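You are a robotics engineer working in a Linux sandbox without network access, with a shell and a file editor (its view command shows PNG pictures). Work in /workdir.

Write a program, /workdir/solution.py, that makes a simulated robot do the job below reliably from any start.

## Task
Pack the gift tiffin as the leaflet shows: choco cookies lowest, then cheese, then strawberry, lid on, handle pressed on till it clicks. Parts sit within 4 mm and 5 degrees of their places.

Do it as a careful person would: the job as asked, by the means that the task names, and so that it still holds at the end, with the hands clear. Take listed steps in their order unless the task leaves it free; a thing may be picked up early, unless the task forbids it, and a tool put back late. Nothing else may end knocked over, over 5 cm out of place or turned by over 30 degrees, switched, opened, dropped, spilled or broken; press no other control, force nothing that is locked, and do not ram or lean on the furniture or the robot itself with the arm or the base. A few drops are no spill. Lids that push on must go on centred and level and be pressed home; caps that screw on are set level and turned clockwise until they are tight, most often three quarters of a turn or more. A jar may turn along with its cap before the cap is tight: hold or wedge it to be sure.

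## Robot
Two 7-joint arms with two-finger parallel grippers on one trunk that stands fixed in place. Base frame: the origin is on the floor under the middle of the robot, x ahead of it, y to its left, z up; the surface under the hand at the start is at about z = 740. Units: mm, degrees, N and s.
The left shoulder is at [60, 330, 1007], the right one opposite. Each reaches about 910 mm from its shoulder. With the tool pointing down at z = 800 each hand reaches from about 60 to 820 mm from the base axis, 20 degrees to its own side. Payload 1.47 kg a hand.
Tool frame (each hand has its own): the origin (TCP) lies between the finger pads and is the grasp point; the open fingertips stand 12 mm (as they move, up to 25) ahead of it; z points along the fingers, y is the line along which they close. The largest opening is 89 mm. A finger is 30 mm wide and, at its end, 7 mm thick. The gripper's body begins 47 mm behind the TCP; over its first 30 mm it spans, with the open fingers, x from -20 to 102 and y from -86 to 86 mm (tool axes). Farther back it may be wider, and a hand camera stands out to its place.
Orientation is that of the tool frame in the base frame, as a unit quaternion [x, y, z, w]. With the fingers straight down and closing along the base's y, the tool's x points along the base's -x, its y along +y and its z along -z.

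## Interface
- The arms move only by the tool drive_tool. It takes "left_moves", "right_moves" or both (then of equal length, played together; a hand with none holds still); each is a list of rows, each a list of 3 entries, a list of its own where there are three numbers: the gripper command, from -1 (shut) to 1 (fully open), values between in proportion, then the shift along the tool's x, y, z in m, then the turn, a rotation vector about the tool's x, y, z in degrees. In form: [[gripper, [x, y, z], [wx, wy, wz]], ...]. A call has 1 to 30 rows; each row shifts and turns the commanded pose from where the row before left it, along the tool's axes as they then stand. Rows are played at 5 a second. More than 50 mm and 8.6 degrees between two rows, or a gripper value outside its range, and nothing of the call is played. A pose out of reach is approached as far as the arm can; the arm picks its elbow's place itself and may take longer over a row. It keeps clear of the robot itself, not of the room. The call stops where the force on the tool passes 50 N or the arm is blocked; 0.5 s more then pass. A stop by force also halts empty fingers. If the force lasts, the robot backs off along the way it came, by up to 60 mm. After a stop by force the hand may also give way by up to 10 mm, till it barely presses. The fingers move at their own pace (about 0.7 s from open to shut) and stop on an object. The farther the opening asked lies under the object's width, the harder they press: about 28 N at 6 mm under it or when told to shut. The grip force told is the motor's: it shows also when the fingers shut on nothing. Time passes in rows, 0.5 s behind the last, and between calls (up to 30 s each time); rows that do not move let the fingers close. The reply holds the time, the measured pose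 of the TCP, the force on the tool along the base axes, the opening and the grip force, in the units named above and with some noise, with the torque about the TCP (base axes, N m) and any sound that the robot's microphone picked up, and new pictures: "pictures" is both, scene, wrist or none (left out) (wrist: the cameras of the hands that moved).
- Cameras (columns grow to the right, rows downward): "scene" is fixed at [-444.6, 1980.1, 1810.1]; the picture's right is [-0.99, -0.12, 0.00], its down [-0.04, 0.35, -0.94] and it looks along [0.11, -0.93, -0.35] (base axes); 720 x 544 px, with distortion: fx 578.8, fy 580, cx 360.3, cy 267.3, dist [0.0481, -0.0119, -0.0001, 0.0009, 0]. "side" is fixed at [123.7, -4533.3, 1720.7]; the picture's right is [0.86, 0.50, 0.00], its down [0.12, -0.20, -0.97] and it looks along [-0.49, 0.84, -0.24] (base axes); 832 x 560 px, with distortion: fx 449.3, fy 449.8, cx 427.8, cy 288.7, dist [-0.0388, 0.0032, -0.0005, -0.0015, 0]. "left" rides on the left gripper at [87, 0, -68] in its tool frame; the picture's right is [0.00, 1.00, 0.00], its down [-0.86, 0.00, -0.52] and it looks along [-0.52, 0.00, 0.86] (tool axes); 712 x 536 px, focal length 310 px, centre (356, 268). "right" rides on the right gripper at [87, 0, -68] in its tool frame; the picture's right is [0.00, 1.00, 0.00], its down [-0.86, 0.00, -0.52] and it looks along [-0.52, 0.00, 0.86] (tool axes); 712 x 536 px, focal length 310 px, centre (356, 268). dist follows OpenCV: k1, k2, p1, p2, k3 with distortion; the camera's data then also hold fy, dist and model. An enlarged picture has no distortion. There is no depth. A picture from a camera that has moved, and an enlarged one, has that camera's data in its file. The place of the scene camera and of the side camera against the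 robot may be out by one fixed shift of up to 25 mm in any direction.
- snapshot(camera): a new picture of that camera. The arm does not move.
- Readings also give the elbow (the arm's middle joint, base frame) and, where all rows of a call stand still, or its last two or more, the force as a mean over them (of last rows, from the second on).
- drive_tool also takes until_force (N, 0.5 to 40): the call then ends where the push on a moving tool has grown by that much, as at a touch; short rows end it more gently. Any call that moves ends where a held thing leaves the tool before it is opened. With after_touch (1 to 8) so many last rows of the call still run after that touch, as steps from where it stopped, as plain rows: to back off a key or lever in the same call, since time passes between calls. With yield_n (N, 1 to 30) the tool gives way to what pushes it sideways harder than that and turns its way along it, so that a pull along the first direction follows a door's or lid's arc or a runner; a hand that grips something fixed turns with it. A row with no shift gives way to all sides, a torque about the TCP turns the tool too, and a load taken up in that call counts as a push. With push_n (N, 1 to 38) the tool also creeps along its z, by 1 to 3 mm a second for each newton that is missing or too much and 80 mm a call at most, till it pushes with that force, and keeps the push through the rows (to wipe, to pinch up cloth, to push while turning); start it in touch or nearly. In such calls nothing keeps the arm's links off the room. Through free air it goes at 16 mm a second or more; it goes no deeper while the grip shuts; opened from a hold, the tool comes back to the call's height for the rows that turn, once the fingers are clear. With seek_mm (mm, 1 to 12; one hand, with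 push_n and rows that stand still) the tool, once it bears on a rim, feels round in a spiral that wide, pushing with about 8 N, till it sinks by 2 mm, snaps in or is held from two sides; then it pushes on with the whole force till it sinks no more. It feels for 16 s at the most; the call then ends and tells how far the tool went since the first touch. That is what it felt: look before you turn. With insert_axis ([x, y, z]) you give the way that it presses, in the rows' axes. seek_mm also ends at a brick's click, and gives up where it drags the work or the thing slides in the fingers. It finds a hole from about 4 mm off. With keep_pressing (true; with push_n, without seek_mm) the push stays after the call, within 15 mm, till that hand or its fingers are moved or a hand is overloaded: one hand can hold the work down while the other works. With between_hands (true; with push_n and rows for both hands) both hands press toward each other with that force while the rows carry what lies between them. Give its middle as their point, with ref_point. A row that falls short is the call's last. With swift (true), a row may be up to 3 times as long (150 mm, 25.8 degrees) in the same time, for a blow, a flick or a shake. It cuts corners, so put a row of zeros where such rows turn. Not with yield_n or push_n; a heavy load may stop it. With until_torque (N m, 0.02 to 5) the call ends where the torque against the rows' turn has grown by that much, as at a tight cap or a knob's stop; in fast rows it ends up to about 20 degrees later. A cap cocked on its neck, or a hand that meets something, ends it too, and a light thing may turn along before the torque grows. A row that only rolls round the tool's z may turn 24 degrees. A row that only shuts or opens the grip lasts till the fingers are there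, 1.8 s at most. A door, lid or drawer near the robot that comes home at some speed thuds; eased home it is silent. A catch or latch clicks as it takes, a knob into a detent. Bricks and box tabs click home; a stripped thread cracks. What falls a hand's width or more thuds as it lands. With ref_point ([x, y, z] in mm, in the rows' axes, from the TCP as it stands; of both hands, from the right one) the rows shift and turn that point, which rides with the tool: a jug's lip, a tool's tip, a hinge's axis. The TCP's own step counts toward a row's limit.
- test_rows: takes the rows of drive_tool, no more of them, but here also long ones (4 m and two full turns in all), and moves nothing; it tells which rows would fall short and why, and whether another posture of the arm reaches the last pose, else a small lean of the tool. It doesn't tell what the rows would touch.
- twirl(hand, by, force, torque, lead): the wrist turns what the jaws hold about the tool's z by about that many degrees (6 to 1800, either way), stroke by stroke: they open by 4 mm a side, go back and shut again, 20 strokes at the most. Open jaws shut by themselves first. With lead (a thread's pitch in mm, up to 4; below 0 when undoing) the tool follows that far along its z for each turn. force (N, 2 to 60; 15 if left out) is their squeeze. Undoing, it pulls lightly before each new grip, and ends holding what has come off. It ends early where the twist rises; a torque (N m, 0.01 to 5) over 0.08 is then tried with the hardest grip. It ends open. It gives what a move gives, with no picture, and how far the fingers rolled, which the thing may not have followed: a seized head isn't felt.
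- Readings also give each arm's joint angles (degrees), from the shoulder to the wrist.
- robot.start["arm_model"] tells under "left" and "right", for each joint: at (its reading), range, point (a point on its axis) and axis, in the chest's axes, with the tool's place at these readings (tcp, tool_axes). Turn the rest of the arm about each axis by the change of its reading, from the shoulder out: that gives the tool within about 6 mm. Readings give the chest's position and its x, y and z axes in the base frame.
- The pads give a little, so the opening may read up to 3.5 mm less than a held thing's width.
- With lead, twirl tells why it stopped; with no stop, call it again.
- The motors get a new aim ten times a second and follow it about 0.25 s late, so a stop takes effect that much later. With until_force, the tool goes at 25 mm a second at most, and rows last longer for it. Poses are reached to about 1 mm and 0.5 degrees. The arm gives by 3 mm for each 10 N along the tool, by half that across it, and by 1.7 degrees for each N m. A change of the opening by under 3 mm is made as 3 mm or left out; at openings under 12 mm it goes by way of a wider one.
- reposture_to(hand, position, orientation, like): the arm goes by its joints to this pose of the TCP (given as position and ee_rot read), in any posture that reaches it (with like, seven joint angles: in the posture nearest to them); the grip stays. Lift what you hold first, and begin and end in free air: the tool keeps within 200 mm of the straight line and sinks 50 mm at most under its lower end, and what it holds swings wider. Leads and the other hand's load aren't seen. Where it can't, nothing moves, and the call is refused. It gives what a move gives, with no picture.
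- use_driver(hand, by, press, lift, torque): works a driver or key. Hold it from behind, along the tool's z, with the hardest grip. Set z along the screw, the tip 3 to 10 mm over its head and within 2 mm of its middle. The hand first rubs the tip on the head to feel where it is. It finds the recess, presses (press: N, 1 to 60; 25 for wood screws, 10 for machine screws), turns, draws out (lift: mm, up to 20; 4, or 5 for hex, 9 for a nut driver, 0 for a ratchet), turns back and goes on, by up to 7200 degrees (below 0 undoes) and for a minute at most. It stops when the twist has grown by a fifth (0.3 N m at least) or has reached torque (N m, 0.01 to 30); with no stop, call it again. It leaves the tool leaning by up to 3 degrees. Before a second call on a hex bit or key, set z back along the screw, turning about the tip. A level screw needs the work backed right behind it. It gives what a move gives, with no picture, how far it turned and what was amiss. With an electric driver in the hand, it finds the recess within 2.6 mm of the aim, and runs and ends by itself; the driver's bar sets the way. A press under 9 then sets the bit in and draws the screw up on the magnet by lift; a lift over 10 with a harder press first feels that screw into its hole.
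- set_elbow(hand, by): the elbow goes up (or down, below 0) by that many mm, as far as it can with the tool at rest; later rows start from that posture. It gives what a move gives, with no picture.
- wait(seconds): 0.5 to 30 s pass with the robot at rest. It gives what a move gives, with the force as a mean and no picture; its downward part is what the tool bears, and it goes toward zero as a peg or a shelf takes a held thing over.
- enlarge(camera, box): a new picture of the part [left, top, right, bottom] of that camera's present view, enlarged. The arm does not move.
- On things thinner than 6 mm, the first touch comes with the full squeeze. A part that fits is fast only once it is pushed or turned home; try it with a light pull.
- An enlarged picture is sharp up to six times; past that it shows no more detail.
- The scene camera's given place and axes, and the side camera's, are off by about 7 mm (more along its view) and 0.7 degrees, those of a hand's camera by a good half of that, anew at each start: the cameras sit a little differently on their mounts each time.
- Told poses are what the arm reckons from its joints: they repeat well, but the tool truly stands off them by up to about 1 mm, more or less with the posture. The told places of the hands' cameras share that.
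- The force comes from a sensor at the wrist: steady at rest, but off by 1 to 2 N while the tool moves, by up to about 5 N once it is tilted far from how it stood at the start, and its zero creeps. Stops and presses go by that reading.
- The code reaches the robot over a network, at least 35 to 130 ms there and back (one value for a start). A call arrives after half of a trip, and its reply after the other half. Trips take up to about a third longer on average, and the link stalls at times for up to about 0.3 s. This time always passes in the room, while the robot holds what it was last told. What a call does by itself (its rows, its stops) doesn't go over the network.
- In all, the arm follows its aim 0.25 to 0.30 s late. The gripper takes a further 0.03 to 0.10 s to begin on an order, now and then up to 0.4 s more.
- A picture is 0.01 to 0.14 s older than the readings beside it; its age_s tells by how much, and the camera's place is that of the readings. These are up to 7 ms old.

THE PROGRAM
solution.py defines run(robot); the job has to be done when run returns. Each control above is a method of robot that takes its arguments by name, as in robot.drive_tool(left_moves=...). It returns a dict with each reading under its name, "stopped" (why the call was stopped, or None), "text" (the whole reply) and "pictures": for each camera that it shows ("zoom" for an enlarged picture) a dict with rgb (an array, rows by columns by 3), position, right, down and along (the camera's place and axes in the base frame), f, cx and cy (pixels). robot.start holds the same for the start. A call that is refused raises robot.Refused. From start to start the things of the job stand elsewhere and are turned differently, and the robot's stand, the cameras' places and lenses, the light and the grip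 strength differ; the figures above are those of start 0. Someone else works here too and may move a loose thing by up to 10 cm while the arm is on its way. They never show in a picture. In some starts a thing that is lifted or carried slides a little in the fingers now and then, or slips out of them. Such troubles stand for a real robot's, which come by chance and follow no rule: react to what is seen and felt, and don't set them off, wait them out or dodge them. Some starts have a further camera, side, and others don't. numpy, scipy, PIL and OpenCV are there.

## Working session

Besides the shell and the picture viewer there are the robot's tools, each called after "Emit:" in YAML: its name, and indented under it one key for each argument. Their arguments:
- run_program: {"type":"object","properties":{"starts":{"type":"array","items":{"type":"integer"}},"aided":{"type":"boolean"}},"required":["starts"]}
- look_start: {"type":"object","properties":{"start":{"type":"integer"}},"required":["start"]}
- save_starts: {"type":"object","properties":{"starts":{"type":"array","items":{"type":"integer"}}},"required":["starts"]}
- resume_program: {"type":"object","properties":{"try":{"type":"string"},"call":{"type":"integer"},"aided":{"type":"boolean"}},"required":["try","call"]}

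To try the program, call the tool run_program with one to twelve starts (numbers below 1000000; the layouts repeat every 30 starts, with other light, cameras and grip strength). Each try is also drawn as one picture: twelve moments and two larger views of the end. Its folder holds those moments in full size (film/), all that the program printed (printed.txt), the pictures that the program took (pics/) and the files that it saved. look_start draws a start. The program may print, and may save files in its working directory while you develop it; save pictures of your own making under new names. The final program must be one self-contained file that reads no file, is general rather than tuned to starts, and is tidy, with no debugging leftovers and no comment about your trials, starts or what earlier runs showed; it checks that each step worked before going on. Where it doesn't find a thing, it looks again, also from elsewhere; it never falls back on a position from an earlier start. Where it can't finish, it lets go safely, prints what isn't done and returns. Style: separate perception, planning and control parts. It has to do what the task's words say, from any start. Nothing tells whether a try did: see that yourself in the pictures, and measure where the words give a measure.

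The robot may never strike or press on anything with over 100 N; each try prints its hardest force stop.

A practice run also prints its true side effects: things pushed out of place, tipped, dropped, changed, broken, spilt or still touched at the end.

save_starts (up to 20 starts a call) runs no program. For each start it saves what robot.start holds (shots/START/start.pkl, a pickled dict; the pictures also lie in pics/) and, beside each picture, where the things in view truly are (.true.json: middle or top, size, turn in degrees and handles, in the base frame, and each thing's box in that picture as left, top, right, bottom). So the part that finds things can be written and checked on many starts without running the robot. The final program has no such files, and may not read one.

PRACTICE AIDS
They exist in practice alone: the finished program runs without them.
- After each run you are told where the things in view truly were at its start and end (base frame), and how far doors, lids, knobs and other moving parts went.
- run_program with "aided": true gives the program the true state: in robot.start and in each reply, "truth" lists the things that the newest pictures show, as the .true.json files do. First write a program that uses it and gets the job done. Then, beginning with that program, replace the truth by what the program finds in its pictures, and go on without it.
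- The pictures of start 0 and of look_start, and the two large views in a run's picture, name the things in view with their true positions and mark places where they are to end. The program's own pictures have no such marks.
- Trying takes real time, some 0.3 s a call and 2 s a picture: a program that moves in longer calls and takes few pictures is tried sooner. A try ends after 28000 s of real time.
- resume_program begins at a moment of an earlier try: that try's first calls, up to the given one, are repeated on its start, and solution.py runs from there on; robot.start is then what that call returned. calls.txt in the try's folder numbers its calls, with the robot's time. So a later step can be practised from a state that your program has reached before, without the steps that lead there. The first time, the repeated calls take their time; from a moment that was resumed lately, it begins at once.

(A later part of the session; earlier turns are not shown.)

Emit:
run_program:
  starts: [30,31,32,33,34,35,36,37,38,39,40,41]
  aided: true

```text
start 30: the program ran to its end; ended at 43 s after 34 calls; force stops 0; side effects: none; picture: runs/008_start30/film.png
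truly, at the start (base frame, mm): tiffin carrier frame middle [353.0, 150.0, 820.0], turned -178.0 degrees; enamel tin middle [490.0, 246.0, 762.0], turned 93.0 degrees; choco cookie stack middle [374.0, -258.0, 754.0], turned -168.0 degrees; enamel tin middle [558.0, 488.0, 762.0], turned 46.0 degrees; cheese cookie stack middle [367.0, -171.0, 754.0], turned 161.0 degrees; enamel tin middle [337.0, 336.0, 762.0], turned 41.0 degrees; strawberry cookie stack middle [561.0, -25.0, 754.0], turned -60.0 degrees; enamel lid middle [500.0, 93.0, 756.0], turned -177.0 degrees; carrying handle middle [508.0, -225.0, 756.0], turned -173.0 degrees; handle rest middle [541.0, -181.0, 752.0], turned -106.0 degrees; tiffin leaflet middle [759.0, 240.0, 873.0], turned -90.0 degrees
truly, at the end (base frame, mm): tiffin carrier frame middle [353.0, 150.0, 820.0], turned -178.0 degrees; enamel tin middle [490.0, 246.0, 762.0], turned 93.0 degrees; choco cookie stack middle [374.0, -258.0, 754.0], turned -168.0 degrees; enamel tin middle [558.0, 488.0, 762.0], turned 46.0 degrees; cheese cookie stack middle [367.0, -171.0, 754.0], turned 161.0 degrees; enamel tin middle [337.0, 336.0, 762.0], turned 41.0 degrees; strawberry cookie stack middle [561.0, -25.0, 754.0], turned -60.0 degrees; enamel lid middle [500.0, 93.0, 756.0], turned -177.0 degrees; carrying handle middle [508.0, -225.0, 756.0], turned -173.0 degrees; handle rest middle [541.0, -181.0, 752.0], turned -106.0 degrees
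0.] [ 0.6 -0.5 -1.1] [-0.4  0.2  0. ] [2.1, -13.4, -16.5, 120.6, 4.8, 45.6, -17.3] 1304.0 None
right [ 560.  -50. 1090.] [ 0.3  0.4 -0.1] [ 0.3 -0.2 -0.4] [64.0, 0.5, -29.9, 105.4, -19.2, 51.9, 43.5] 1300.0 None
left [ 430.  400. 1100.] [-0.8  1.   0.1] [ 0.3 -0.2 -0.1] [-11.2, -19.7, 0.4, 114.9, -0.1, 84.5, 79.1] 1301.1 None
right [ 430. -170. 1100.] [ 0.  -1.2  0.5] [-0.1 -0.1  0.2] [61.3, -17.4, -31.6, 109.8, -9.2, 85.1, 121.5] 1300.1 None
left [ 400.  330. 1080.] [0.1 0.3 0.3] [ 0.3 -0.1 -0.2] [8.9, -27.1, -6.7, 123.9, -3.4, 82.9, 3.2] 1291.9 None
right [ 400. -150. 1080.] [-0.2 -0.1 -0.9] [0.1 0.  0.3] [77.4, -25.1, -39.3, 116.6, -15.6, 83.6, 42.4] 1289.0 None
left [ 480.  380. 1070.] [ 0.1 -0.5 -1.3] [-0.3  0.1  0.2] [7.6, -5.2, -28.5, 108.2, 25.6, 88.1, -23.9] 1303.0 None
right [ 480. -230. 1070.] [ 0.  -0.2 -0.2] [ 0.1  0.1 -0.2] [81.0, -38.7, -64.2, 118.0, -6.4, 70.0, 21.2] 1249.9 None
left [ 350.  450. 1080.] [0.1 0.  0.2] [-0.2  0.1  0. ] [0.8, -33.7, -16.8, 127.3, -9.1, 85.5, -12.5] 1278.9 None
right [ 300. -480. 1080.] [ 0.1 -0.3  1.9] [-0.1  0.  -0.2] [41.9, -61.1, -39.0, 127.9, -34.7, 104.0, 11.3] 1184.1 None
left [ 353.  150. 1040.] [ 0.   1.  -0.2] [-0.1 -0.   0.1] [0.7, -29.8, 24.3, 130.0, 12.2, 77.6, 65.1] 1285.1 None
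left [353. 150. 960.] [-1.   0.8 -0.8] [ 0.4  0.2 -0. ] [1.2, -27.3, 27.4, 141.3, 13.2, 64.2, 65.6] 1289.0 None
left [ 558.  488. 1040.] [ 1.3 -2.7  1.2] [-0.4 -0.3 -0.1] [-17.0, 8.4, -0.6, 94.6, 0.5, 76.8, 7.8] 1289.2 None
left [558. 488. 960.] [-0.8  1.8 -0.5] [ 0.1  0.  -0.2] [-16.9, 10.3, -0.9, 105.5, 0.0, 64.2, 7.6] 1285.8 None
left [ 561.  -25. 1040.] [2.6 1.4 0.1] [-0.1  0.1  0.3] [19.8, 31.8, 24.2, 63.8, -12.4, 86.7, -11.0] 1230.9 None
left [561. -25. 960.] [-0.6 -2.1 -0.1] [ 0.2 -0.1 -0.3] [18.4, 31.2, 23.8, 78.1, -12.8, 73.4, -10.1] 1233.2 None
left [ 500.   93. 1040.] [-0.6  0.1  0.4] [0.1 0.  0.1] [16.4, 4.1, 12.5, 100.2, -1.0, 76.0, 68.8] 1296.0 None
left [500.  93. 960.] [-0.1  0.4 -0.8] [-0.2  0.2  0.1] [16.3, 6.3, 12.3, 110.8, -1.2, 63.2, 68.7] 1293.0 None
left [ 499.9   93.4 1040. ] [ 0.2  0.3 -0.3] [0. 0. 0.] [16.2, 4.1, 12.4, 100.2, -0.6, 75.9, 68.3] 1296.0 None
left [ 350.  450. 1080.] [ 0.  -0.5  0.4] [ 0.  -0.2 -0.1] [2.7, -34.3, -17.9, 127.5, -10.0, 85.4, -11.6] 1277.2 None
right [ 508. -225. 1040.] [-0.9  0.4  0.3] [-0.3 -0.3 -0. ] [64.2, -6.2, -48.3, 109.4, -5.2, 74.7, 46.3] 1301.9 None
right [ 508. -225.  960.] [ 0.6 -0.4  0.7] [0.3 0.2 0.1] [62.3, -1.8, -48.8, 119.3, -1.1, 61.9, 42.8] 1301.0 None

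start 31: the program ran to its end; ended at 45 s after 34 calls; force stops 0; side effects: none; picture: runs/008_start31/film.png
truly, at the start (base frame, mm): tiffin carrier frame middle [436.0, 354.0, 820.0], turned 24.0 degrees; enamel tin middle [288.0, 139.0, 762.0], turned 45.0 degrees; choco cookie stack middle [545.0, 97.0, 754.0], turned 30.0 degrees; enamel tin middle [430.0, 544.0, 762.0], turned -64.0 degrees; cheese cookie stack middle [390.0, -72.0, 754.0], turned 65.0 degrees; enamel tin middle [247.0, 486.0, 762.0], turned -146.0 degrees; strawberry cookie stack middle [580.0, -80.0, 754.0], turned -25.0 degrees; enamel lid middle [441.0, 82.0, 756.0], turned 87.0 degrees; carrying handle middle [255.0, -120.0, 748.0], turned 40.0 degrees; handle rest middle [470.0, -100.0, 752.0], turned -90.0 degrees; tiffin leaflet middle [731.0, 280.0, 873.0], turned -86.0 degrees
truly, at the end (base frame, mm): tiffin carrier frame middle [436.0, 354.0, 820.0], turned 24.0 degrees; enamel tin middle [288.0, 139.0, 762.0], turned 45.0 degrees; choco cookie stack middle [545.0, 97.0, 754.0], turned 30.0 degrees; enamel tin middle [430.0, 544.0, 762.0], turned -64.0 degrees; cheese cookie stack middle [390.0, -72.0, 754.0], turned 65.0 degrees; enamel tin middle [247.0, 486.0, 762.0], turned -146.0 degrees; strawberry cookie stack middle [580.0, -80.0, 754.0], turned -25.0 degrees; enamel lid middle [441.0, 82.0, 756.0], turned 87.0 degrees; carrying handle middle [255.0, -120.0, 748.0], turned 40.0 degrees; handle rest middle [470.0, -100.0, 752.0], turned -90.0 degrees
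.1 -0.2 -0.3] [25.9, -17.1, -37.6, 121.1, -5.8, 45.0, -10.1] 1299.0 None
right [ 560.  -50. 1090.] [0.1 0.  1.2] [-0.1 -0.1  0.2] [26.3, 0.4, 8.0, 105.2, -19.6, 52.3, 43.1] 1300.0 None
left [ 430.  400. 1100.] [-0.5 -0.6  0.4] [ 0.2 -0.   0.3] [10.3, -20.5, -16.8, 114.5, -5.9, 85.2, 85.4] 1299.0 None
right [ 430. -170. 1100.] [-0.5  0.2 -0.7] [-0.1 -0.2 -0.3] [16.9, -14.5, 5.6, 110.3, 1.2, 84.1, 112.5] 1303.9 None
left [ 400.  330. 1080.] [-0.2  0.6  0.8] [ 0.   0.3 -0.5] [29.0, -29.2, -21.9, 123.3, -10.5, 84.5, 10.3] 1286.0 None
right [ 400. -150. 1080.] [0.1 0.2 0.8] [-0.2  0.1  0.1] [31.2, -18.0, -2.7, 116.5, -1.0, 81.7, 28.7] 1302.0 None
left [ 480.  380. 1070.] [0.2 0.1 0. ] [-0.  -0.1  0.3] [35.9, -8.5, -54.2, 108.4, 21.7, 86.3, -20.6] 1300.9 None
right [ 480. -230. 1070.] [-0.6  0.7 -0.6] [ 0.2  0.1 -0.2] [26.9, -12.9, -25.8, 117.2, 25.6, 75.0, -5.1] 1303.1 None
left [ 350.  450. 1080.] [-0.2 -0.2 -0.9] [ 0.2 -0.2  0.2] [20.3, -38.9, -29.3, 127.2, -18.1, 87.8, -2.4] 1264.1 None
right [ 300. -480. 1080.] [ 2.3 -1.4  0. ] [0.1 0.1 0.3] [7.3, -43.3, -25.5, 130.4, -17.1, 90.1, -12.1] 1253.1 None
left [ 436.  354. 1040.] [-0.5  0.8  1.3] [-0.2  0.2 -0.3] [31.8, -23.3, -29.7, 124.3, -11.3, 76.6, -12.2] 1294.1 None
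left [436. 354. 960.] [-0.1 -1.3 -0.3] [-0.2 -0.1  0.1] [30.7, -20.5, -31.4, 135.7, -11.6, 62.5, -12.2] 1297.1 None
left [ 430.  544. 1040.] [ 0.6 -0.9  0.5] [ 0.1  0.  -0.1] [19.1, -14.4, -43.7, 115.5, -10.4, 75.3, -6.5] 1300.0 None
left [430. 544. 960.] [-0.2  0.1 -0.6] [ 0.1  0.1 -0.1] [18.2, -10.8, -45.8, 126.2, -8.9, 61.7, -8.2] 1302.1 None
left [ 545.   97. 1040.] [1.1 2.4 0.9] [-0.   0.1  0.2] [37.1, 12.0, -13.3, 90.3, 2.9, 78.1, 67.0] 1283.1 None
left [545.  97. 960.] [-0.1 -1.2 -0.1] [ 0.1 -0.2  0.2] [40.8, 13.8, -16.6, 101.6, 4.1, 65.0, 66.5] 1279.9 None
left [ 441.   82. 1040.] [ 0.1  0.3 -0.2] [ 0.2 -0.1 -0.5] [40.4, -4.9, -7.0, 110.3, -0.8, 74.5, -41.7] 1303.2 None
left [441.  82. 960.] [ 0.2 -0.2  0. ] [-0.2  0.3  0.3] [39.7, -2.2, -6.7, 120.5, 0.1, 61.8, -41.7] 1301.9 None
left [ 441.2   81.8 1040. ] [-0.4  0.3  0.6] [-0.1 -0.1  0. ] [39.2, -4.9, -6.1, 110.2, -0.2, 74.7, -41.4] 1303.0 None
left [ 350.  450. 1080.] [ 0.2  0.  -0.1] [ 0.   0.  -0.1] [11.5, -36.0, -23.9, 127.2, -13.8, 86.5, -7.4] 1271.9 None
right [ 255. -120. 1040.] [-0.3  0.1 -0.4] [ 0.  0. -0.] [33.4, -39.0, 10.1, 138.1, 6.4, 80.5, -7.2] 1267.0 None
right [ 255. -120.  960.] [-0.2 -0.9  0.3] [-0.   0.1 -0.1] [35.0, -37.7, 10.4, 150.4, 7.0, 67.1, -6.8] 1269.9 None

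start 32: the program ran to its end; ended at 47 s after 35 calls; force stops 0; side effects: none; picture: runs/008_start32/film.png
truly, at the start (base frame, mm): tiffin carrier frame middle [330.0, 136.0, 820.0], turned 144.0 degrees; enamel tin middle [288.0, 320.0, 762.0], turned -57.0 degrees; choco cookie stack middle [331.0, -155.0, 754.0], turned 14.0 degrees; enamel tin middle [545.0, 323.0, 762.0], turned 85.0 degrees; cheese cookie stack middle [269.0, -250.0, 754.0], turned -39.0 degrees; enamel tin middle [554.0, 469.0, 762.0], turned 9.0 degrees; strawberry cookie stack middle [254.0, -51.0, 754.0], turned -65.0 degrees; enamel lid middle [362.0, -49.0, 756.0], turned 76.0 degrees; carrying handle middle [472.0, -314.0, 756.0], turned 10.0 degrees; handle rest middle [484.0, -220.0, 752.0], turned -76.0 degrees; tiffin leaflet middle [657.0, 11.0, 873.0], turned -91.0 degrees
truly, at the end (base frame, mm): tiffin carrier frame middle [330.0, 136.0, 820.0], turned 144.0 degrees; enamel tin middle [288.0, 320.0, 762.0], turned -57.0 degrees; choco cookie stack middle [331.0, -155.0, 754.0], turned 14.0 degrees; enamel tin middle [545.0, 323.0, 762.0], turned 85.0 degrees; cheese cookie stack middle [269.0, -250.0, 754.0], turned -39.0 degrees; enamel tin middle [554.0, 469.0, 762.0], turned 9.0 degrees; strawberry cookie stack middle [254.0, -51.0, 754.0], turned -65.0 degrees; enamel lid middle [362.0, -49.0, 756.0], turned 76.0 degrees; carrying handle middle [472.0, -314.0, 756.0], turned 10.0 degrees; handle rest middle [484.0, -220.0, 752.0], turned -76.0 degrees; tiffin leaflet middle [657.0, 11.0, 873.0], turned -91.0 degrees
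0.1  0.1] [-0.9, -13.6, -13.8, 121.0, 5.4, 45.1, -17.9] 1303.7 None
right [ 560.  -50. 1090.] [ 0.7 -0.6  0.2] [ 0.1  0.3 -0.1] [-0.8, 0.7, 35.1, 104.9, -19.6, 52.6, 43.3] 1299.0 None
left [ 430.  400. 1100.] [-0.5  0.   0.4] [ 0.1 -0.1  0. ] [-13.7, -19.6, 2.4, 114.7, 0.7, 84.7, 78.6] 1301.0 None
right [ 430. -170. 1100.] [-0.5  0.  -0.5] [ 0.  -0.2 -0. ] [-15.6, -17.8, 32.4, 110.2, 9.4, 84.8, 104.7] 1299.1 None
left [ 400.  330. 1080.] [-0.3  0.1  0. ] [0.  0.1 0. ] [4.5, -26.9, -3.5, 123.9, -1.6, 83.1, 1.6] 1292.1 None
right [ 400. -150. 1080.] [ 0.4 -0.3 -0.5] [ 0.1 -0.1  0.3] [1.2, -20.0, 21.9, 116.9, 7.5, 81.7, 20.5] 1299.0 None
left [ 480.  380. 1070.] [0.2 0.1 0.1] [-0.1 -0.1 -0.2] [2.6, -4.9, -23.8, 107.9, 25.9, 88.4, -24.6] 1303.0 None
right [ 480. -230. 1070.] [-0.3 -0.6 -0.1] [-0.3 -0.1 -0.3] [-3.1, -11.4, 1.0, 116.5, 30.6, 77.9, -9.2] 1305.0 None
left [ 350.  450. 1080.] [-0.3 -0.4  0.6] [ 0.2 -0.2  0.1] [-3.6, -33.4, -13.5, 127.6, -7.5, 84.9, -14.2] 1280.1 None
right [ 300. -480. 1080.] [-0.9  0.8 -0.7] [ 0.5 -0.2  0. ] [-19.4, -39.0, -8.8, 131.7, -5.0, 86.9, -26.0] 1267.0 None
left [ 330.  136. 1040.] [ 0.1 -1.1  0.7] [ 0.3  0.4 -0. ] [8.0, -30.8, 21.8, 131.0, 11.2, 78.6, 32.0] 1284.0 None
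left [330. 136. 960.] [-0.3 -0.3  0.5] [-0.6  0.1 -0. ] [8.9, -29.4, 23.6, 143.3, 13.2, 64.4, 31.4] 1286.1 None
left [ 288.  320. 1040.] [ 0.2  0.5 -0.1] [-0.2 -0.2 -0.1] [6.1, -51.3, -2.5, 144.9, -1.7, 86.1, -5.7] 1231.0 None
left [288. 320. 960.] [-0.9 -0.4 -0.3] [0.6 0.2 0.5] [5.6, -52.0, -2.0, 158.3, -2.2, 73.8, -4.7] 1229.0 None
left [ 269. -250. 1040.] [-2.5  0.6  2.9] [-0.3 -0.1 -0.2] [43.6, 36.0, 44.9, 63.4, -24.6, 89.1, 121.8] 1222.1 None
left [ 269. -250.  960.] [-0.5  0.9 -0.6] [ 0.1 -0.1 -0.1] [40.5, 36.3, 43.3, 77.1, -24.8, 76.2, 123.1] 1220.1 None
left [ 362.  -49. 1040.] [-0.5 -0.6 -0.8] [-0.1 -0.2  0.2] [-30.8, 12.7, 89.3, 103.8, -13.1, 76.2, -10.6] 1293.0 None
left [362. -49. 960.] [-0.5  0.5  0.5] [ 0.3  0.4 -0.3] [-23.4, 17.1, 81.1, 113.3, -18.4, 65.7, -7.3] 1285.0 None
left [ 361.5  -48.5 1040. ] [ 0.7  0.6 -0.3] [-0.2 -0.1  0.1] [-30.3, 12.5, 88.5, 103.4, -12.7, 76.8, -11.3] 1293.0 None
left [ 350.  450. 1080.] [-0.6 -0.9 -0.2] [0.3 0.2 0. ] [-118.5, 63.0, 135.9, 123.5, -40.5, 106.6, 24.2] 1174.1 None
right [ 472. -314. 1040.] [ 0.5  0.  -0.3] [-0.3  0.2  0. ] [12.7, -12.9, -9.3, 118.3, -2.4, 74.6, -101.1] 1303.8 None
right [ 472. -314.  960.] [-0.2 -0.7 -0.1] [-0.1  0.1 -0.2] [12.4, -10.4, -9.7, 129.2, -2.2, 61.2, -101.3] 1305.0 None

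start 33: the program ran to its end; ended at 44 s after 34 calls; force stops 0; side effects: none; picture: runs/008_start33/film.png
truly, at the start (base frame, mm): tiffin carrier frame middle [463.0, 148.0, 820.0], turned -90.0 degrees; enamel tin middle [301.0, 222.0, 762.0], turned 104.0 degrees; choco cookie stack middle [290.0, 17.0, 754.0], turned -56.0 degrees; enamel tin middle [327.0, 412.0, 762.0], turned -4.0 degrees; cheese cookie stack middle [362.0, -146.0, 754.0], turned -114.0 degrees; enamel tin middle [512.0, 503.0, 762.0], turned 46.0 degrees; strawberry cookie stack middle [236.0, -117.0, 754.0], turned -38.0 degrees; enamel lid middle [503.0, -29.0, 756.0], turned 40.0 degrees; carrying handle middle [575.0, -215.0, 748.0], turned -112.0 degrees; handle rest middle [470.0, -200.0, 752.0], turned -90.0 degrees; tiffin leaflet middle [726.0, 121.0, 873.0], turned -82.0 degrees
truly, at the end (base frame, mm): tiffin carrier frame middle [463.0, 148.0, 820.0], turned -90.0 degrees; enamel tin middle [301.0, 222.0, 762.0], turned 104.0 degrees; choco cookie stack middle [290.0, 17.0, 754.0], turned -56.0 degrees; enamel tin middle [327.0, 412.0, 762.0], turned -4.0 degrees; cheese cookie stack middle [362.0, -146.0, 754.0], turned -114.0 degrees; enamel tin middle [512.0, 503.0, 762.0], turned 46.0 degrees; strawberry cookie stack middle [236.0, -117.0, 754.0], turned -38.0 degrees; enamel lid middle [503.0, -29.0, 756.0], turned 40.0 degrees; carrying handle middle [575.0, -215.0, 748.0], turned -112.0 degrees; handle rest middle [470.0, -200.0, 752.0], turned -90.0 degrees; tiffin leaflet middle [726.0, 121.0, 873.0], turned -82.0 degrees
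2] [-0.6  0.2 -0.1] [1.9, -13.4, -16.3, 120.4, 5.1, 45.7, -17.6] 1304.0 None
right [ 560.  -50. 1090.] [ 0.7 -0.3  0. ] [-0.2 -0.1  0.2] [59.3, 0.5, -25.2, 105.3, -19.4, 52.1, 42.8] 1300.0 None
left [ 430.  400. 1100.] [-0.8  0.4 -1.4] [ 0.4 -0.4 -0.1] [-11.4, -19.9, 0.6, 115.4, -0.1, 84.0, 79.0] 1299.9 None
right [ 430. -170. 1100.] [-0.6 -0.5  0.3] [ 0.3 -0.3 -0.2] [57.0, -17.1, -28.1, 110.4, -7.9, 84.4, 120.9] 1300.9 None
left [ 400.  330. 1080.] [0.1 0.  0. ] [-0.2  0.  -0.1] [6.9, -27.0, -5.4, 123.9, -2.2, 82.9, 2.3] 1292.0 None
right [ 400. -150. 1080.] [ 0.   0.2 -0.4] [-0.1  0.3  0.2] [72.5, -23.2, -35.9, 116.2, -13.3, 83.4, 40.4] 1293.1 None
left [ 480.  380. 1070.] [-0.3  0.1  0.4] [-0.   0.3  0.2] [5.1, -5.0, -26.2, 107.7, 25.6, 88.5, -24.0] 1303.1 None
right [ 480. -230. 1070.] [-0.1 -1.   0.8] [ 0.1  0.  -0.1] [76.1, -33.2, -62.4, 118.1, -0.2, 69.8, 15.9] 1266.0 None
left [ 350.  450. 1080.] [ 0.1 -0.8 -0.6] [0.3 0.  0.1] [0.7, -33.9, -16.3, 127.7, -9.4, 85.1, -12.1] 1277.9 None
right [ 300. -480. 1080.] [-0.6  1.3  0.2] [ 0.3 -0.1 -0.1] [37.8, -58.9, -38.2, 128.7, -32.4, 101.5, 8.5] 1194.1 None
left [ 463.  148. 1040.] [-0.7 -0.4  1.7] [-0.2 -0.3 -0.1] [-1.0, -8.3, 23.6, 113.0, 3.5, 74.3, 101.2] 1304.0 None
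left [463. 148. 960.] [-0.5  0.2  0. ] [ 0.2  0.1 -0.2] [-0.6, -5.0, 24.2, 123.2, 2.3, 61.7, 101.9] 1303.0 None
left [ 512.  503. 1040.] [ 0.1  1.  -1.2] [-0.4 -0.1  0.2] [-22.4, 1.1, 1.1, 103.8, 0.3, 75.2, 111.5] 1298.9 None
left [512. 503. 960.] [-0.7  0.3 -0.6] [0.3 0.  0.2] [-21.8, 3.0, 1.0, 114.7, -0.4, 62.3, 112.1] 1296.9 None
left [ 290.   17. 1040.] [-1.2  1.6  0.7] [-0.1  0.1 -0.1] [14.0, -22.0, 33.4, 122.7, 12.4, 76.4, 99.0] 1295.0 None
left [290.  17. 960.] [-0.6 -0.8 -0.3] [-0.1  0.1 -0.2] [14.0, -18.8, 36.6, 133.4, 12.6, 62.6, 99.8] 1298.1 None
left [ 503.  -29. 1040.] [ 0.1  0.  -0.4] [ 0.2  0.1 -0. ] [13.8, 21.5, 32.5, 80.5, -11.6, 81.5, -48.8] 1263.0 None
left [503. -29. 960.] [ 0.1  0.3 -0.4] [ 0.1 -0.1  0.1] [12.9, 22.4, 31.6, 92.5, -12.6, 68.6, -47.7] 1261.1 None
left [ 503.1  -28.7 1040. ] [0.1 0.5 0.3] [0. 0. 0.] [13.8, 21.1, 32.2, 80.9, -11.3, 81.1, -48.8] 1264.2 None
left [ 350.  450. 1080.] [-0.3  0.4 -2.1] [-0.2 -0.2 -0.2] [-25.1, -32.1, 1.7, 128.0, 1.2, 84.0, -24.0] 1283.1 None
right [ 575. -215. 1040.] [ 0.3  0.2 -0.7] [-0.2 -0.2  0. ] [133.2, -23.7, -106.9, 92.5, -23.2, 80.9, -14.1] 1268.9 None
right [ 575. -215.  960.] [-0.6 -0.4  0.3] [0.1 0.1 0.1] [132.5, -27.6, -108.6, 102.7, -27.6, 70.3, -11.1] 1259.1 None

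start 34: the program ran to its end; ended at 46 s after 34 calls; force stops 0; side effects: none; picture: runs/008_start34/film.png
truly, at the start (base frame, mm): tiffin carrier frame middle [592.0, 434.0, 820.0], turned -108.0 degrees; enamel tin middle [464.0, 196.0, 762.0], turned -79.0 degrees; choco cookie stack middle [451.0, -34.0, 754.0], turned 1.0 degrees; enamel tin middle [377.0, 434.0, 762.0], turned 135.0 degrees; cheese cookie stack middle [370.0, -200.0, 754.0], turned 171.0 degrees; enamel tin middle [457.0, 597.0, 762.0], turned 171.0 degrees; strawberry cookie stack middle [356.0, -48.0, 754.0], turned 162.0 degrees; enamel lid middle [561.0, 17.0, 756.0], turned 39.0 degrees; carrying handle middle [659.0, -226.0, 759.0], turned -163.0 degrees; handle rest middle [632.0, -243.0, 752.0], turned -60.0 degrees
truly, at the end (base frame, mm): tiffin carrier frame middle [592.0, 434.0, 820.0], turned -108.0 degrees; enamel tin middle [464.0, 196.0, 762.0], turned -79.0 degrees; choco cookie stack middle [451.0, -34.0, 754.0], turned 1.0 degrees; enamel tin middle [377.0, 434.0, 762.0], turned 135.0 degrees; cheese cookie stack middle [370.0, -200.0, 754.0], turned 171.0 degrees; enamel tin middle [457.0, 597.0, 762.0], turned 171.0 degrees; strawberry cookie stack middle [356.0, -48.0, 754.0], turned 162.0 degrees; enamel lid middle [561.0, 17.0, 756.0], turned 39.0 degrees; carrying handle middle [659.0, -226.0, 759.0], turned -163.0 degrees; handle rest middle [632.0, -243.0, 752.0], turned -60.0 degrees; tiffin leaflet middle [805.0, 113.0, 873.0], turned -79.0 degrees
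560.  450. 1090.] [ 0.  -0.3 -0.8] [0.  0.1 0. ] [1.4, -13.6, -15.7, 120.8, 4.5, 45.3, -17.2] 1304.1 None
right [ 560.  -50. 1090.] [0.4 0.5 0. ] [0.2 0.3 0.2] [26.6, 0.6, 7.5, 104.9, -19.0, 52.4, 42.7] 1298.9 None
left [ 430.  400. 1100.] [0.2 0.1 1. ] [-0.  -0.3  0.2] [-11.5, -19.5, 0.7, 114.6, 0.3, 84.6, 79.1] 1300.8 None
right [ 430. -170. 1100.] [-0.5 -0.3 -0.6] [ 0.2 -0.3 -0. ] [17.2, -14.8, 5.3, 110.6, 1.4, 83.8, 112.1] 1304.0 None
left [ 400.  330. 1080.] [-0.7 -0.5 -0.3] [ 0.2  0.2 -0.2] [6.4, -26.9, -4.8, 123.9, -2.4, 83.2, 2.3] 1291.9 None
right [ 400. -150. 1080.] [ 0.3 -0.6 -0.9] [0.1 0.  0.1] [31.3, -18.2, -3.0, 116.9, -0.8, 81.2, 28.5] 1301.9 None
left [ 480.  380. 1070.] [-0.2  0.6 -0.3] [-0.3 -0.1 -0.2] [4.5, -4.8, -25.8, 107.8, 26.0, 88.6, -24.6] 1303.1 None
right [ 480. -230. 1070.] [-0.1  0.7  0.4] [-0.3  0.4  0.2] [27.1, -12.5, -25.8, 116.4, 25.1, 75.8, -4.9] 1303.2 None
left [ 350.  450. 1080.] [-0.3 -0.5  0. ] [0.1 0.1 0.3] [-0.2, -33.7, -15.9, 127.5, -8.9, 85.3, -12.4] 1279.0 None
right [ 300. -480. 1080.] [-1.8  0.9 -1. ] [ 0.6 -0.3 -0.2] [7.6, -44.8, -25.7, 131.3, -17.2, 90.3, -11.1] 1248.1 None
left [ 592.  434. 1040.] [ 1.1 -0.9  0.5] [-0.3 -0.  -0.1] [-4.3, 12.9, -7.8, 88.9, 2.1, 78.4, 89.4] 1281.0 None
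left [592. 434. 960.] [-1.4 -0.2 -0.8] [ 0.2  0.  -0.1] [-3.9, 14.0, -7.9, 100.8, 1.9, 65.4, 89.4] 1279.0 None
left [ 464.  196. 1040.] [ 1.9 -0.1  0.6] [-0.3 -0.  -0. ] [11.2, -10.2, 6.4, 115.7, 1.4, 74.3, 75.5] 1305.1 None
left [464. 196. 960.] [-0.9  0.3  0. ] [ 0.3  0.  -0. ] [11.1, -7.9, 7.0, 126.8, 0.9, 61.2, 76.1] 1304.1 None
left [ 356.  -48. 1040.] [0.9 0.1 0. ] [0.1 0.2 0.1] [31.9, 0.4, 20.0, 104.4, -0.1, 75.4, -15.9] 1300.2 None
left [356. -48. 960.] [ 0.2 -0.3 -0.3] [0.  0.  0.2] [31.9, 2.6, 20.3, 115.3, -1.0, 62.2, -15.0] 1296.9 None
left [ 561.   17. 1040.] [ 0.2 -0.7  1. ] [-0.4  0.  -0.2] [20.0, 24.2, 16.3, 73.9, -6.2, 82.6, -80.2] 1254.0 None
left [561.  17. 960.] [ 0.6  0.4 -0.7] [ 0.1  0.1 -0.1] [19.3, 24.8, 16.1, 86.3, -7.2, 70.0, -79.4] 1251.9 None
left [ 561.6   17.4 1040. ] [-1.5 -0.9 -0.1] [-0.1  0.1 -0.1] [19.9, 24.2, 16.6, 74.0, -6.8, 82.8, -79.8] 1254.0 None
left [ 350.  450. 1080.] [-1.4  0.4  1.5] [ 0.1 -0.3  0.5] [-13.2, -32.7, -6.8, 127.7, -3.7, 84.5, -18.2] 1282.1 None
right [ 659. -226. 1040.] [-0.6 -0.2  0.2] [-0.1  0.2  0.2] [22.6, 29.2, -19.3, 66.9, 9.2, 85.7, -9.9] 1238.9 None
right [ 659. -226.  960.] [ 0.7  1.1 -0.2] [-0.1  0.1  0.2] [25.2, 29.3, -20.6, 80.3, 10.3, 72.3, -10.8] 1238.1 None

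start 35: the program ran to its end; ended at 47 s after 34 calls; force stops 0; side effects: none; picture: runs/008_start35/film.png
truly, at the start (base frame, mm): tiffin carrier frame middle [454.0, 219.0, 820.0], turned -28.0 degrees; enamel tin middle [279.0, 409.0, 762.0], turned -173.0 degrees; choco cookie stack middle [304.0, 218.0, 754.0], turned 8.0 degrees; enamel tin middle [577.0, 415.0, 762.0], turned -179.0 degrees; cheese cookie stack middle [337.0, -236.0, 754.0], turned 108.0 degrees; enamel tin middle [316.0, 572.0, 762.0], turned 64.0 degrees; strawberry cookie stack middle [256.0, 62.0, 754.0], turned 65.0 degrees; enamel lid middle [439.0, 72.0, 756.0], turned -10.0 degrees; carrying handle middle [446.0, -128.0, 759.0], turned 2.0 degrees; handle rest middle [478.0, -170.0, 752.0], turned -89.0 degrees; tiffin leaflet middle [697.0, 107.0, 873.0], turned -98.0 degrees
truly, at the end (base frame, mm): tiffin carrier frame middle [454.0, 219.0, 820.0], turned -28.0 degrees; enamel tin middle [279.0, 409.0, 762.0], turned -173.0 degrees; choco cookie stack middle [304.0, 218.0, 754.0], turned 8.0 degrees; enamel tin middle [577.0, 415.0, 762.0], turned -179.0 degrees; cheese cookie stack middle [337.0, -236.0, 754.0], turned 108.0 degrees; enamel tin middle [316.0, 572.0, 762.0], turned 64.0 degrees; strawberry cookie stack middle [256.0, 62.0, 754.0], turned 65.0 degrees; enamel lid middle [439.0, 72.0, 756.0], turned -10.0 degrees; carrying handle middle [446.0, -128.0, 759.0], turned 2.0 degrees; handle rest middle [478.0, -170.0, 752.0], turned -89.0 degrees; tiffin leaflet middle [697.0, 107.0, 873.0], turned -98.0 degrees
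 0.1  0.1 -0.3] [31.1, -18.1, -42.0, 120.6, -8.7, 45.8, -8.2] 1298.0 None
right [ 560.  -50. 1090.] [ 0.   0.1 -0.1] [ 0.2 -0.1  0.2] [31.1, 0.3, 3.0, 105.5, -19.4, 51.9, 43.0] 1299.8 None
left [ 430.  400. 1100.] [ 0.3  0.1 -0.4] [ 0.2 -0.   0.1] [14.0, -20.8, -19.7, 114.5, -7.1, 85.2, 86.2] 1298.0 None
right [ 430. -170. 1100.] [-0.3  0.1  0.9] [ 0.  0. -0.] [25.5, -14.3, -1.7, 109.9, -0.5, 84.4, 113.8] 1304.1 None
left [ 400.  330. 1080.] [-0.6 -0.5 -1.3] [ 0.3 -0.1 -0.5] [32.6, -30.3, -24.1, 123.9, -12.4, 84.3, 12.3] 1284.0 None
right [ 400. -150. 1080.] [ 1.1 -0.3 -0.3] [-0.2 -0.2  0. ] [35.9, -18.2, -6.6, 116.8, -2.4, 81.3, 30.0] 1302.0 None
left [ 480.  380. 1070.] [-0.4  0.5  0. ] [-0.3 -0.1  0.4] [41.6, -10.3, -59.0, 108.8, 20.2, 85.6, -19.1] 1300.0 None
right [ 480. -230. 1070.] [-1.1  1.3 -0.6] [-0.1  0.1 -0.1] [32.2, -13.6, -30.3, 117.3, 24.0, 74.6, -3.8] 1302.0 None
left [ 350.  450. 1080.] [0.3 0.5 0.9] [-0.1  0.2  0.2] [23.3, -39.4, -31.3, 126.3, -19.2, 89.0, -1.3] 1261.8 None
right [ 300. -480. 1080.] [ 1.4 -1.5 -0.4] [0.3 0.2 0.2] [12.6, -45.2, -28.5, 130.1, -19.5, 91.5, -9.0] 1246.2 None
left [ 454.  219. 1040.] [-1.1  0.2 -0.6] [-0.   0.2 -0.2] [31.4, -14.1, -14.0, 119.2, -3.4, 74.6, 37.0] 1303.8 None
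left [454. 219. 960.] [ 0.7 -0.5  0.4] [ 0.2 -0.1 -0.3] [30.6, -11.2, -13.9, 129.7, -3.3, 61.1, 36.7] 1304.0 None
left [ 577.  415. 1040.] [-1.2  0.2  0.2] [-0.2  0.   0.1] [17.6, 9.9, -29.9, 94.3, 5.3, 77.3, -112.4] 1288.0 None
left [577. 415. 960.] [ 0.   0.6 -1.2] [-0.1  0.2  0.2] [20.9, 12.6, -33.1, 105.0, 7.6, 64.7, -114.0] 1283.3 None
left [ 337. -236. 1040.] [-1.  -1.  -1.7] [ 0.2 -0.4 -0.1] [63.8, 34.7, 0.8, 56.9, -0.9, 88.4, -60.0] 1218.1 None
left [ 337. -236.  960.] [ 0.2  1.4 -0.8] [-0.2  0.1  0.3] [62.7, 32.6, 1.6, 73.3, -0.8, 74.0, -59.8] 1225.1 None
left [ 439.   72. 1040.] [ 0.5 -1.   0.9] [ 0.2 -0.  -0.2] [43.4, -3.8, -8.7, 109.0, -0.7, 74.9, -65.6] 1303.1 None
left [439.  72. 960.] [ 0.9 -0.5  0.9] [ 0.   0.  -0.2] [42.6, -1.4, -8.3, 119.6, -0.2, 61.9, -66.0] 1301.1 None
left [ 439.9   71.5 1040. ] [-0.3  0.5 -1.4] [0. 0. 0.] [42.1, -4.0, -7.6, 109.5, -0.5, 74.5, -65.8] 1303.0 None
left [ 350.  450. 1080.] [-0.7 -0.2  0.6] [-0.1  0.3  0.3] [10.9, -35.7, -23.5, 126.9, -13.4, 86.8, -7.3] 1273.1 None
right [ 446. -128. 1040.] [ 0.3 -1.7  0.2] [-0.2 -0.4 -0.2] [35.8, -8.7, -7.6, 114.3, -1.6, 74.2, -0.3] 1305.0 None
right [ 446. -128.  960.] [-0.2  0.7 -0.1] [0.2 0.1 0.3] [35.3, -5.9, -7.4, 124.7, -0.6, 61.2, -1.3] 1303.9 None

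start 36: the program ran to its end; ended at 54 s after 35 calls; force stops 0; side effects: none; picture: runs/008_start36/film.png
truly, at the start (base frame, mm): tiffin carrier frame middle [488.0, 104.0, 820.0], turned -93.0 degrees; enamel tin middle [339.0, 246.0, 762.0], turned -99.0 degrees; choco cookie stack middle [372.0, 107.0, 754.0], turned -172.0 degrees; enamel tin middle [607.0, 408.0, 762.0], turned -125.0 degrees; cheese cookie stack middle [345.0, -130.0, 754.0], turned -132.0 degrees; enamel tin middle [434.0, 549.0, 762.0], turned 129.0 degrees; strawberry cookie stack middle [517.0, 260.0, 754.0], turned -87.0 degrees; enamel lid middle [349.0, -9.0, 756.0], turned 8.0 degrees; carrying handle middle [464.0, -108.0, 748.0], turned 1.0 degrees; handle rest middle [570.0, -200.0, 752.0], turned -90.0 degrees
truly, at the end (base frame, mm): tiffin carrier frame middle [583.0, 132.0, 821.0], turned -95.0 degrees; enamel tin middle [339.0, 246.0, 762.0], turned -99.0 degrees; choco cookie stack middle [372.0, 107.0, 754.0], turned -172.0 degrees; enamel tin middle [607.0, 408.0, 762.0], turned -125.0 degrees; cheese cookie stack middle [345.0, -130.0, 754.0], turned -132.0 degrees; enamel tin middle [434.0, 549.0, 762.0], turned 129.0 degrees; strawberry cookie stack middle [517.0, 260.0, 754.0], turned -87.0 degrees; enamel lid middle [349.0, -9.0, 756.0], turned 8.0 degrees; carrying handle middle [464.0, -108.0, 748.0], turned 1.0 degrees; handle rest middle [570.0, -200.0, 752.0], turned -90.0 degrees
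  450. 1090.] [-0.3 -0.7  0.3] [ 0.2 -0.1  0.1] [18.4, -15.7, -30.8, 121.0, -2.7, 45.1, -11.9] 1300.9 None
right [ 560.  -50. 1090.] [-1.2  0.8 -0.7] [ 0.3 -0.   0.2] [25.7, 0.3, 8.5, 105.5, -19.3, 51.9, 43.1] 1300.1 None
left [ 430.  400. 1100.] [0.  0.1 0.1] [0.  0.2 0.3] [2.5, -19.6, -10.7, 114.4, -3.6, 85.1, 83.1] 1299.9 None
right [ 430. -170. 1100.] [ 0.8 -0.2  1. ] [-0.2  0.1 -0.4] [16.4, -14.1, 6.0, 109.5, 1.3, 84.6, 112.5] 1304.0 None
left [ 400.  330. 1080.] [-0.4  0.8  0.4] [-0.2  0.1 -0.5] [23.6, -28.5, -18.0, 123.6, -8.3, 83.9, 8.1] 1288.0 None
right [ 400. -150. 1080.] [-0.4  0.1  0.1] [-0.1  0.1  0.5] [30.9, -18.2, -2.5, 116.8, -0.8, 81.5, 28.2] 1301.9 None
left [ 480.  380. 1070.] [0.  0.4 1.2] [ 0.1 -0.2  0.1] [25.3, -7.1, -44.7, 108.3, 23.3, 87.0, -22.1] 1302.0 None
right [ 480. -230. 1070.] [0.6 0.  0. ] [ 0.2 -0.2 -0.1] [26.6, -12.8, -25.6, 117.0, 25.6, 75.0, -5.3] 1303.1 None
left [ 350.  450. 1080.] [-0.8 -0.8 -0.4] [0.2 0.1 0. ] [14.7, -37.0, -25.7, 127.2, -15.4, 87.1, -5.6] 1269.0 None
right [ 300. -480. 1080.] [-1.8  0.2  0.2] [ 0.2  0.  -0.3] [7.0, -44.2, -25.2, 130.8, -17.0, 90.5, -11.4] 1250.1 None
left [ 488.  104. 1040.] [1.1 1.5 1.2] [-0.2  0.2 -0.1] [31.0, 1.0, -3.5, 103.5, 0.3, 75.6, 17.6] 1299.1 None
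left [488. 104. 960.] [ 0.6 -2.1 -0.2] [-0.  -0.1 -0.1] [30.8, 3.3, -2.8, 114.2, 0.1, 62.3, 18.2] 1296.1 None
left [ 607.  408. 1040.] [-2.3  1.2  0.3] [-0.  -0.3  0.2] [15.0, 15.6, -27.7, 87.1, 7.4, 78.8, 110.9] 1277.1 None
left [607. 408. 960.] [ 0.8  0.1 -0.4] [-0.   0.2  0.2] [15.0, 18.0, -26.7, 97.2, 8.7, 66.9, 110.0] 1271.0 None
left [ 345. -130. 1040.] [-1.4  1.  -1.3] [ 0.3  0.2 -0.1] [46.1, 12.7, 14.0, 89.7, -3.1, 78.3, -82.1] 1282.0 None
left [ 345. -130.  960.] [-0.3 -0.2  0.9] [-0.   0.1 -0.1] [49.5, 14.0, 9.7, 100.6, -2.5, 65.6, -82.4] 1279.1 None
left [ 349.   -9. 1040.] [ 0.1 -0.9 -1.5] [-0.4 -0.3 -0.2] [44.9, -6.8, 4.4, 112.7, 0.6, 73.6, 116.5] 1303.9 None
left [349.  -9. 960.] [-0.6 -0.2  0.4] [0.  0.2 0.3] [44.3, -4.0, 5.2, 122.5, 0.5, 61.6, 117.0] 1303.1 None
left [ 348.4   -9.2 1040. ] [-0.2  0.4  0. ] [-0.1 -0.1  0. ] [43.6, -6.6, 5.6, 112.2, 0.8, 74.5, 116.8] 1304.0 None
left [ 350.  450. 1080.] [1.1 0.  1. ] [-0.1  0.1 -0.2] [42.8, -48.9, -40.6, 125.1, -29.5, 95.3, 10.3] 1230.1 None
right [ 464. -108. 1040.] [-0.5 -1.3  0. ] [-0.  -0.1  0.2] [20.5, -3.9, 7.9, 109.2, 0.5, 74.5, 47.1] 1302.9 None
right [ 464. -108.  960.] [-0.2  0.9 -0.2] [0.  0.2 0.2] [20.5, -1.0, 8.3, 119.3, 0.3, 61.8, 47.5] 1300.9 None

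start 37: the program ran to its end; ended at 42 s after 31 calls; force stops 0; side effects: none; picture: runs/008_start37/film.png
truly, at the start (base frame, mm): tiffin carrier frame middle [448.0, 10.0, 820.0], turned 91.0 degrees; enamel tin middle [352.0, 271.0, 762.0], turned 130.0 degrees; choco cookie stack middle [317.0, -85.0, 754.0], turned -118.0 degrees; enamel tin middle [539.0, 170.0, 762.0], turned -159.0 degrees; cheese cookie stack middle [403.0, -246.0, 754.0], turned -131.0 degrees; enamel tin middle [413.0, 500.0, 762.0], turned -118.0 degrees; strawberry cookie stack middle [564.0, 33.0, 754.0], turned -24.0 degrees; enamel lid middle [298.0, 96.0, 756.0], turned -134.0 degrees; carrying handle middle [537.0, -319.0, 760.0], turned -83.0 degrees; handle rest middle [532.0, -229.0, 752.0], turned -123.0 degrees; tiffin leaflet middle [766.0, 113.0, 873.0], turned -96.0 degrees
truly, at the end (base frame, mm): tiffin carrier frame middle [448.0, 10.0, 820.0], turned 91.0 degrees; enamel tin middle [352.0, 271.0, 762.0], turned 130.0 degrees; choco cookie stack middle [317.0, -85.0, 754.0], turned -118.0 degrees; enamel tin middle [539.0, 170.0, 762.0], turned -159.0 degrees; cheese cookie stack middle [403.0, -246.0, 754.0], turned -131.0 degrees; enamel tin middle [413.0, 500.0, 762.0], turned -118.0 degrees; strawberry cookie stack middle [564.0, 33.0, 754.0], turned -24.0 degrees; enamel lid middle [298.0, 96.0, 756.0], turned -134.0 degrees; carrying handle middle [537.0, -319.0, 760.0], turned -83.0 degrees; handle rest middle [532.0, -229.0, 752.0], turned -123.0 degrees
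-0.1  0.1] [ 0.  0. -0.] [-10.3, -17.2, -6.4, 112.5, -1.9, 84.5, -106.1] 1301.9 None
right [ 430.  -60. 1100.] [ 1.1 -0.6 -0.6] [-0.3  0.2  0.1] [71.6, -4.1, -34.0, 98.9, -2.4, 84.7, -62.2] 1301.9 None
left [ 560.  450. 1090.] [0.1 0.  0.2] [-0.2 -0.   0.3] [-18.1, -13.1, 1.9, 120.6, 11.1, 46.0, -21.7] 1304.0 None
right [ 560.  -50. 1090.] [-0.7  0.5  0.1] [ 0.1 -0.2 -0.1] [63.3, 0.3, -29.1, 105.6, -19.6, 51.9, 43.5] 1299.9 None
left [ 430.  400. 1100.] [-0.7  0.4  0. ] [ 0.3 -0.2 -0.2] [-29.9, -20.5, 15.4, 114.8, 5.1, 84.8, 74.0] 1298.8 None
right [ 430. -170. 1100.] [-0.2 -0.5  0.1] [0.2 0.2 0.2] [54.8, -16.3, -26.5, 109.9, -7.0, 84.8, 119.7] 1300.9 None
left [ 400.  330. 1080.] [-0.2  0.3 -1. ] [-0.2  0.1 -0.2] [-9.5, -27.1, 7.1, 124.0, 3.6, 83.0, -3.8] 1291.9 None
right [ 400. -150. 1080.] [0.5 0.4 0.3] [ 0.  -0.2 -0.2] [69.6, -22.8, -33.5, 116.5, -12.6, 82.8, 40.0] 1294.0 None
left [ 480.  380. 1070.] [0.1 0.1 0.6] [0.1 0.1 0.1] [-12.1, -4.6, -9.8, 107.7, 26.8, 89.0, -25.1] 1302.9 None
right [ 480. -230. 1070.] [-1.1  0.8 -0.4] [ 0.   0.3 -0.1] [73.9, -30.7, -61.3, 118.1, 2.5, 70.0, 13.9] 1272.1 None
left [ 350.  450. 1080.] [-0.2  0.4 -0.1] [ 0.2 -0.2 -0.2] [-18.7, -32.3, -2.8, 127.9, -1.6, 84.1, -21.1] 1283.0 None
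right [ 300. -480. 1080.] [ 1.5 -0.8  0.5] [-0.1 -0.2  0.1] [36.2, -57.5, -37.9, 128.7, -31.9, 100.3, 6.8] 1200.0 None
left [ 448.   10. 1040.] [1.7 0.9 2.2] [-0.2  0.2  0.2] [-8.6, 7.2, 51.0, 98.9, -5.5, 76.5, 95.8] 1293.2 None
left [448.  10. 960.] [ 0.4 -1.3 -0.3] [-0.1 -0.1 -0.3] [-6.9, 10.2, 49.5, 109.9, -8.6, 63.6, 97.8] 1289.0 None
left [ 352.  271. 1040.] [-2.4 -0.1  0. ] [-0.  -0.4  0.2] [-13.1, -39.0, 18.1, 136.9, 11.5, 80.5, 27.5] 1266.1 None
left [352. 271. 960.] [ 0.6 -0.5  0.4] [0.2 0.3 0.2] [-12.2, -36.3, 20.6, 148.1, 12.9, 67.3, 27.7] 1272.1 None
left [ 298.   96. 1040.] [-0.2  0.2 -0.1] [0.1 0.1 0.1] [-14.2, -42.7, 42.4, 130.0, 27.2, 85.0, 83.0] 1249.2 None
left [298.  96. 960.] [-0.4  0.2 -0.5] [0.1 0.2 0. ] [-14.3, -42.4, 49.2, 141.1, 32.3, 72.9, 81.5] 1246.0 None
left [ 297.6   96.2 1040. ] [-0.8  0.1  0.2] [-0.3 -0.2 -0.2] [-14.2, -43.0, 42.2, 130.2, 27.6, 85.1, 82.6] 1248.1 None
left [ 350.  450. 1080.] [ 0.1  0.3 -0.1] [ 0.   0.  -0.1] [-8.4, -32.6, -10.1, 127.6, -5.5, 84.6, -16.6] 1281.9 None
right [ 537. -319. 1040.] [-0.9 -1.5 -0.6] [-0.1  0.2  0. ] [68.3, -1.3, -66.5, 105.5, -1.2, 75.1, 6.4] 1300.0 None
right [ 537. -319.  960.] [0.7 1.9 0.1] [ 0.   0.  -0.1] [65.4, 4.7, -65.4, 115.7, 4.8, 62.4, 2.2] 1297.1 None

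start 38: the program ran to its end; ended at 52 s after 34 calls; force stops 0; side effects: none; picture: runs/008_start38/film.png
truly, at the start (base frame, mm): tiffin carrier frame middle [556.0, 269.0, 820.0], turned 82.0 degrees; enamel tin middle [290.0, 298.0, 762.0], turned -122.0 degrees; choco cookie stack middle [322.0, -58.0, 754.0], turned -161.0 degrees; enamel tin middle [517.0, 472.0, 762.0], turned 1.0 degrees; cheese cookie stack middle [446.0, -170.0, 754.0], turned -172.0 degrees; enamel tin middle [341.0, 573.0, 762.0], turned 97.0 degrees; strawberry cookie stack middle [245.0, 123.0, 754.0], turned 124.0 degrees; enamel lid middle [440.0, 37.0, 756.0], turned -76.0 degrees; carrying handle middle [611.0, -125.0, 756.0], turned -74.0 degrees; handle rest middle [624.0, -62.0, 752.0], turned -55.0 degrees; tiffin leaflet middle [754.0, 384.0, 873.0], turned -83.0 degrees
truly, at the end (base frame, mm): tiffin carrier frame middle [556.0, 269.0, 820.0], turned 82.0 degrees; enamel tin middle [290.0, 298.0, 762.0], turned -122.0 degrees; choco cookie stack middle [322.0, -58.0, 754.0], turned -161.0 degrees; enamel tin middle [517.0, 472.0, 762.0], turned 1.0 degrees; cheese cookie stack middle [446.0, -170.0, 754.0], turned -172.0 degrees; enamel tin middle [341.0, 573.0, 762.0], turned 97.0 degrees; strawberry cookie stack middle [245.0, 123.0, 754.0], turned 124.0 degrees; enamel lid middle [440.0, 37.0, 756.0], turned -76.0 degrees; carrying handle middle [611.0, -125.0, 756.0], turned -74.0 degrees; handle rest middle [624.0, -62.0, 752.0], turned -55.0 degrees
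 [ 560.  450. 1090.] [ 0.1 -1.  -0.7] [-0.  -0.1  0.1] [1.6, -13.8, -15.9, 121.1, 4.3, 45.0, -17.0] 1304.0 None
right [ 560.  -50. 1090.] [-0.5 -0.3 -1.3] [0.3 0.3 0.2] [66.4, 0.4, -32.4, 105.5, -18.6, 52.0, 42.5] 1300.0 None
left [ 430.  400. 1100.] [ 0.  -0.1  0.2] [0.2 0.3 0.1] [-11.3, -19.2, 0.6, 114.4, 0.0, 85.1, 79.3] 1300.8 None
right [ 430. -170. 1100.] [-0.2 -0.3  0.2] [-0.2  0.1  0.2] [57.2, -16.5, -28.3, 109.8, -7.9, 85.1, 120.5] 1301.1 None
left [ 400.  330. 1080.] [0.4 0.1 0.2] [ 0.1  0.  -0.2] [6.6, -26.8, -5.0, 123.8, -2.4, 83.0, 2.2] 1292.0 None
right [ 400. -150. 1080.] [0.7 0.4 0.8] [-0.2 -0.3 -0.2] [72.7, -23.4, -35.7, 116.3, -13.9, 83.2, 41.1] 1293.0 None
left [ 480.  380. 1070.] [-0.2  0.2  0.4] [-0.1 -0.1  0.1] [4.9, -5.2, -26.0, 108.1, 25.8, 88.2, -24.2] 1303.0 None
right [ 480. -230. 1070.] [-0.1  1.3 -0.3] [ 0.1  0.3 -0.1] [76.9, -33.3, -62.8, 118.0, -0.5, 69.8, 16.4] 1265.1 None
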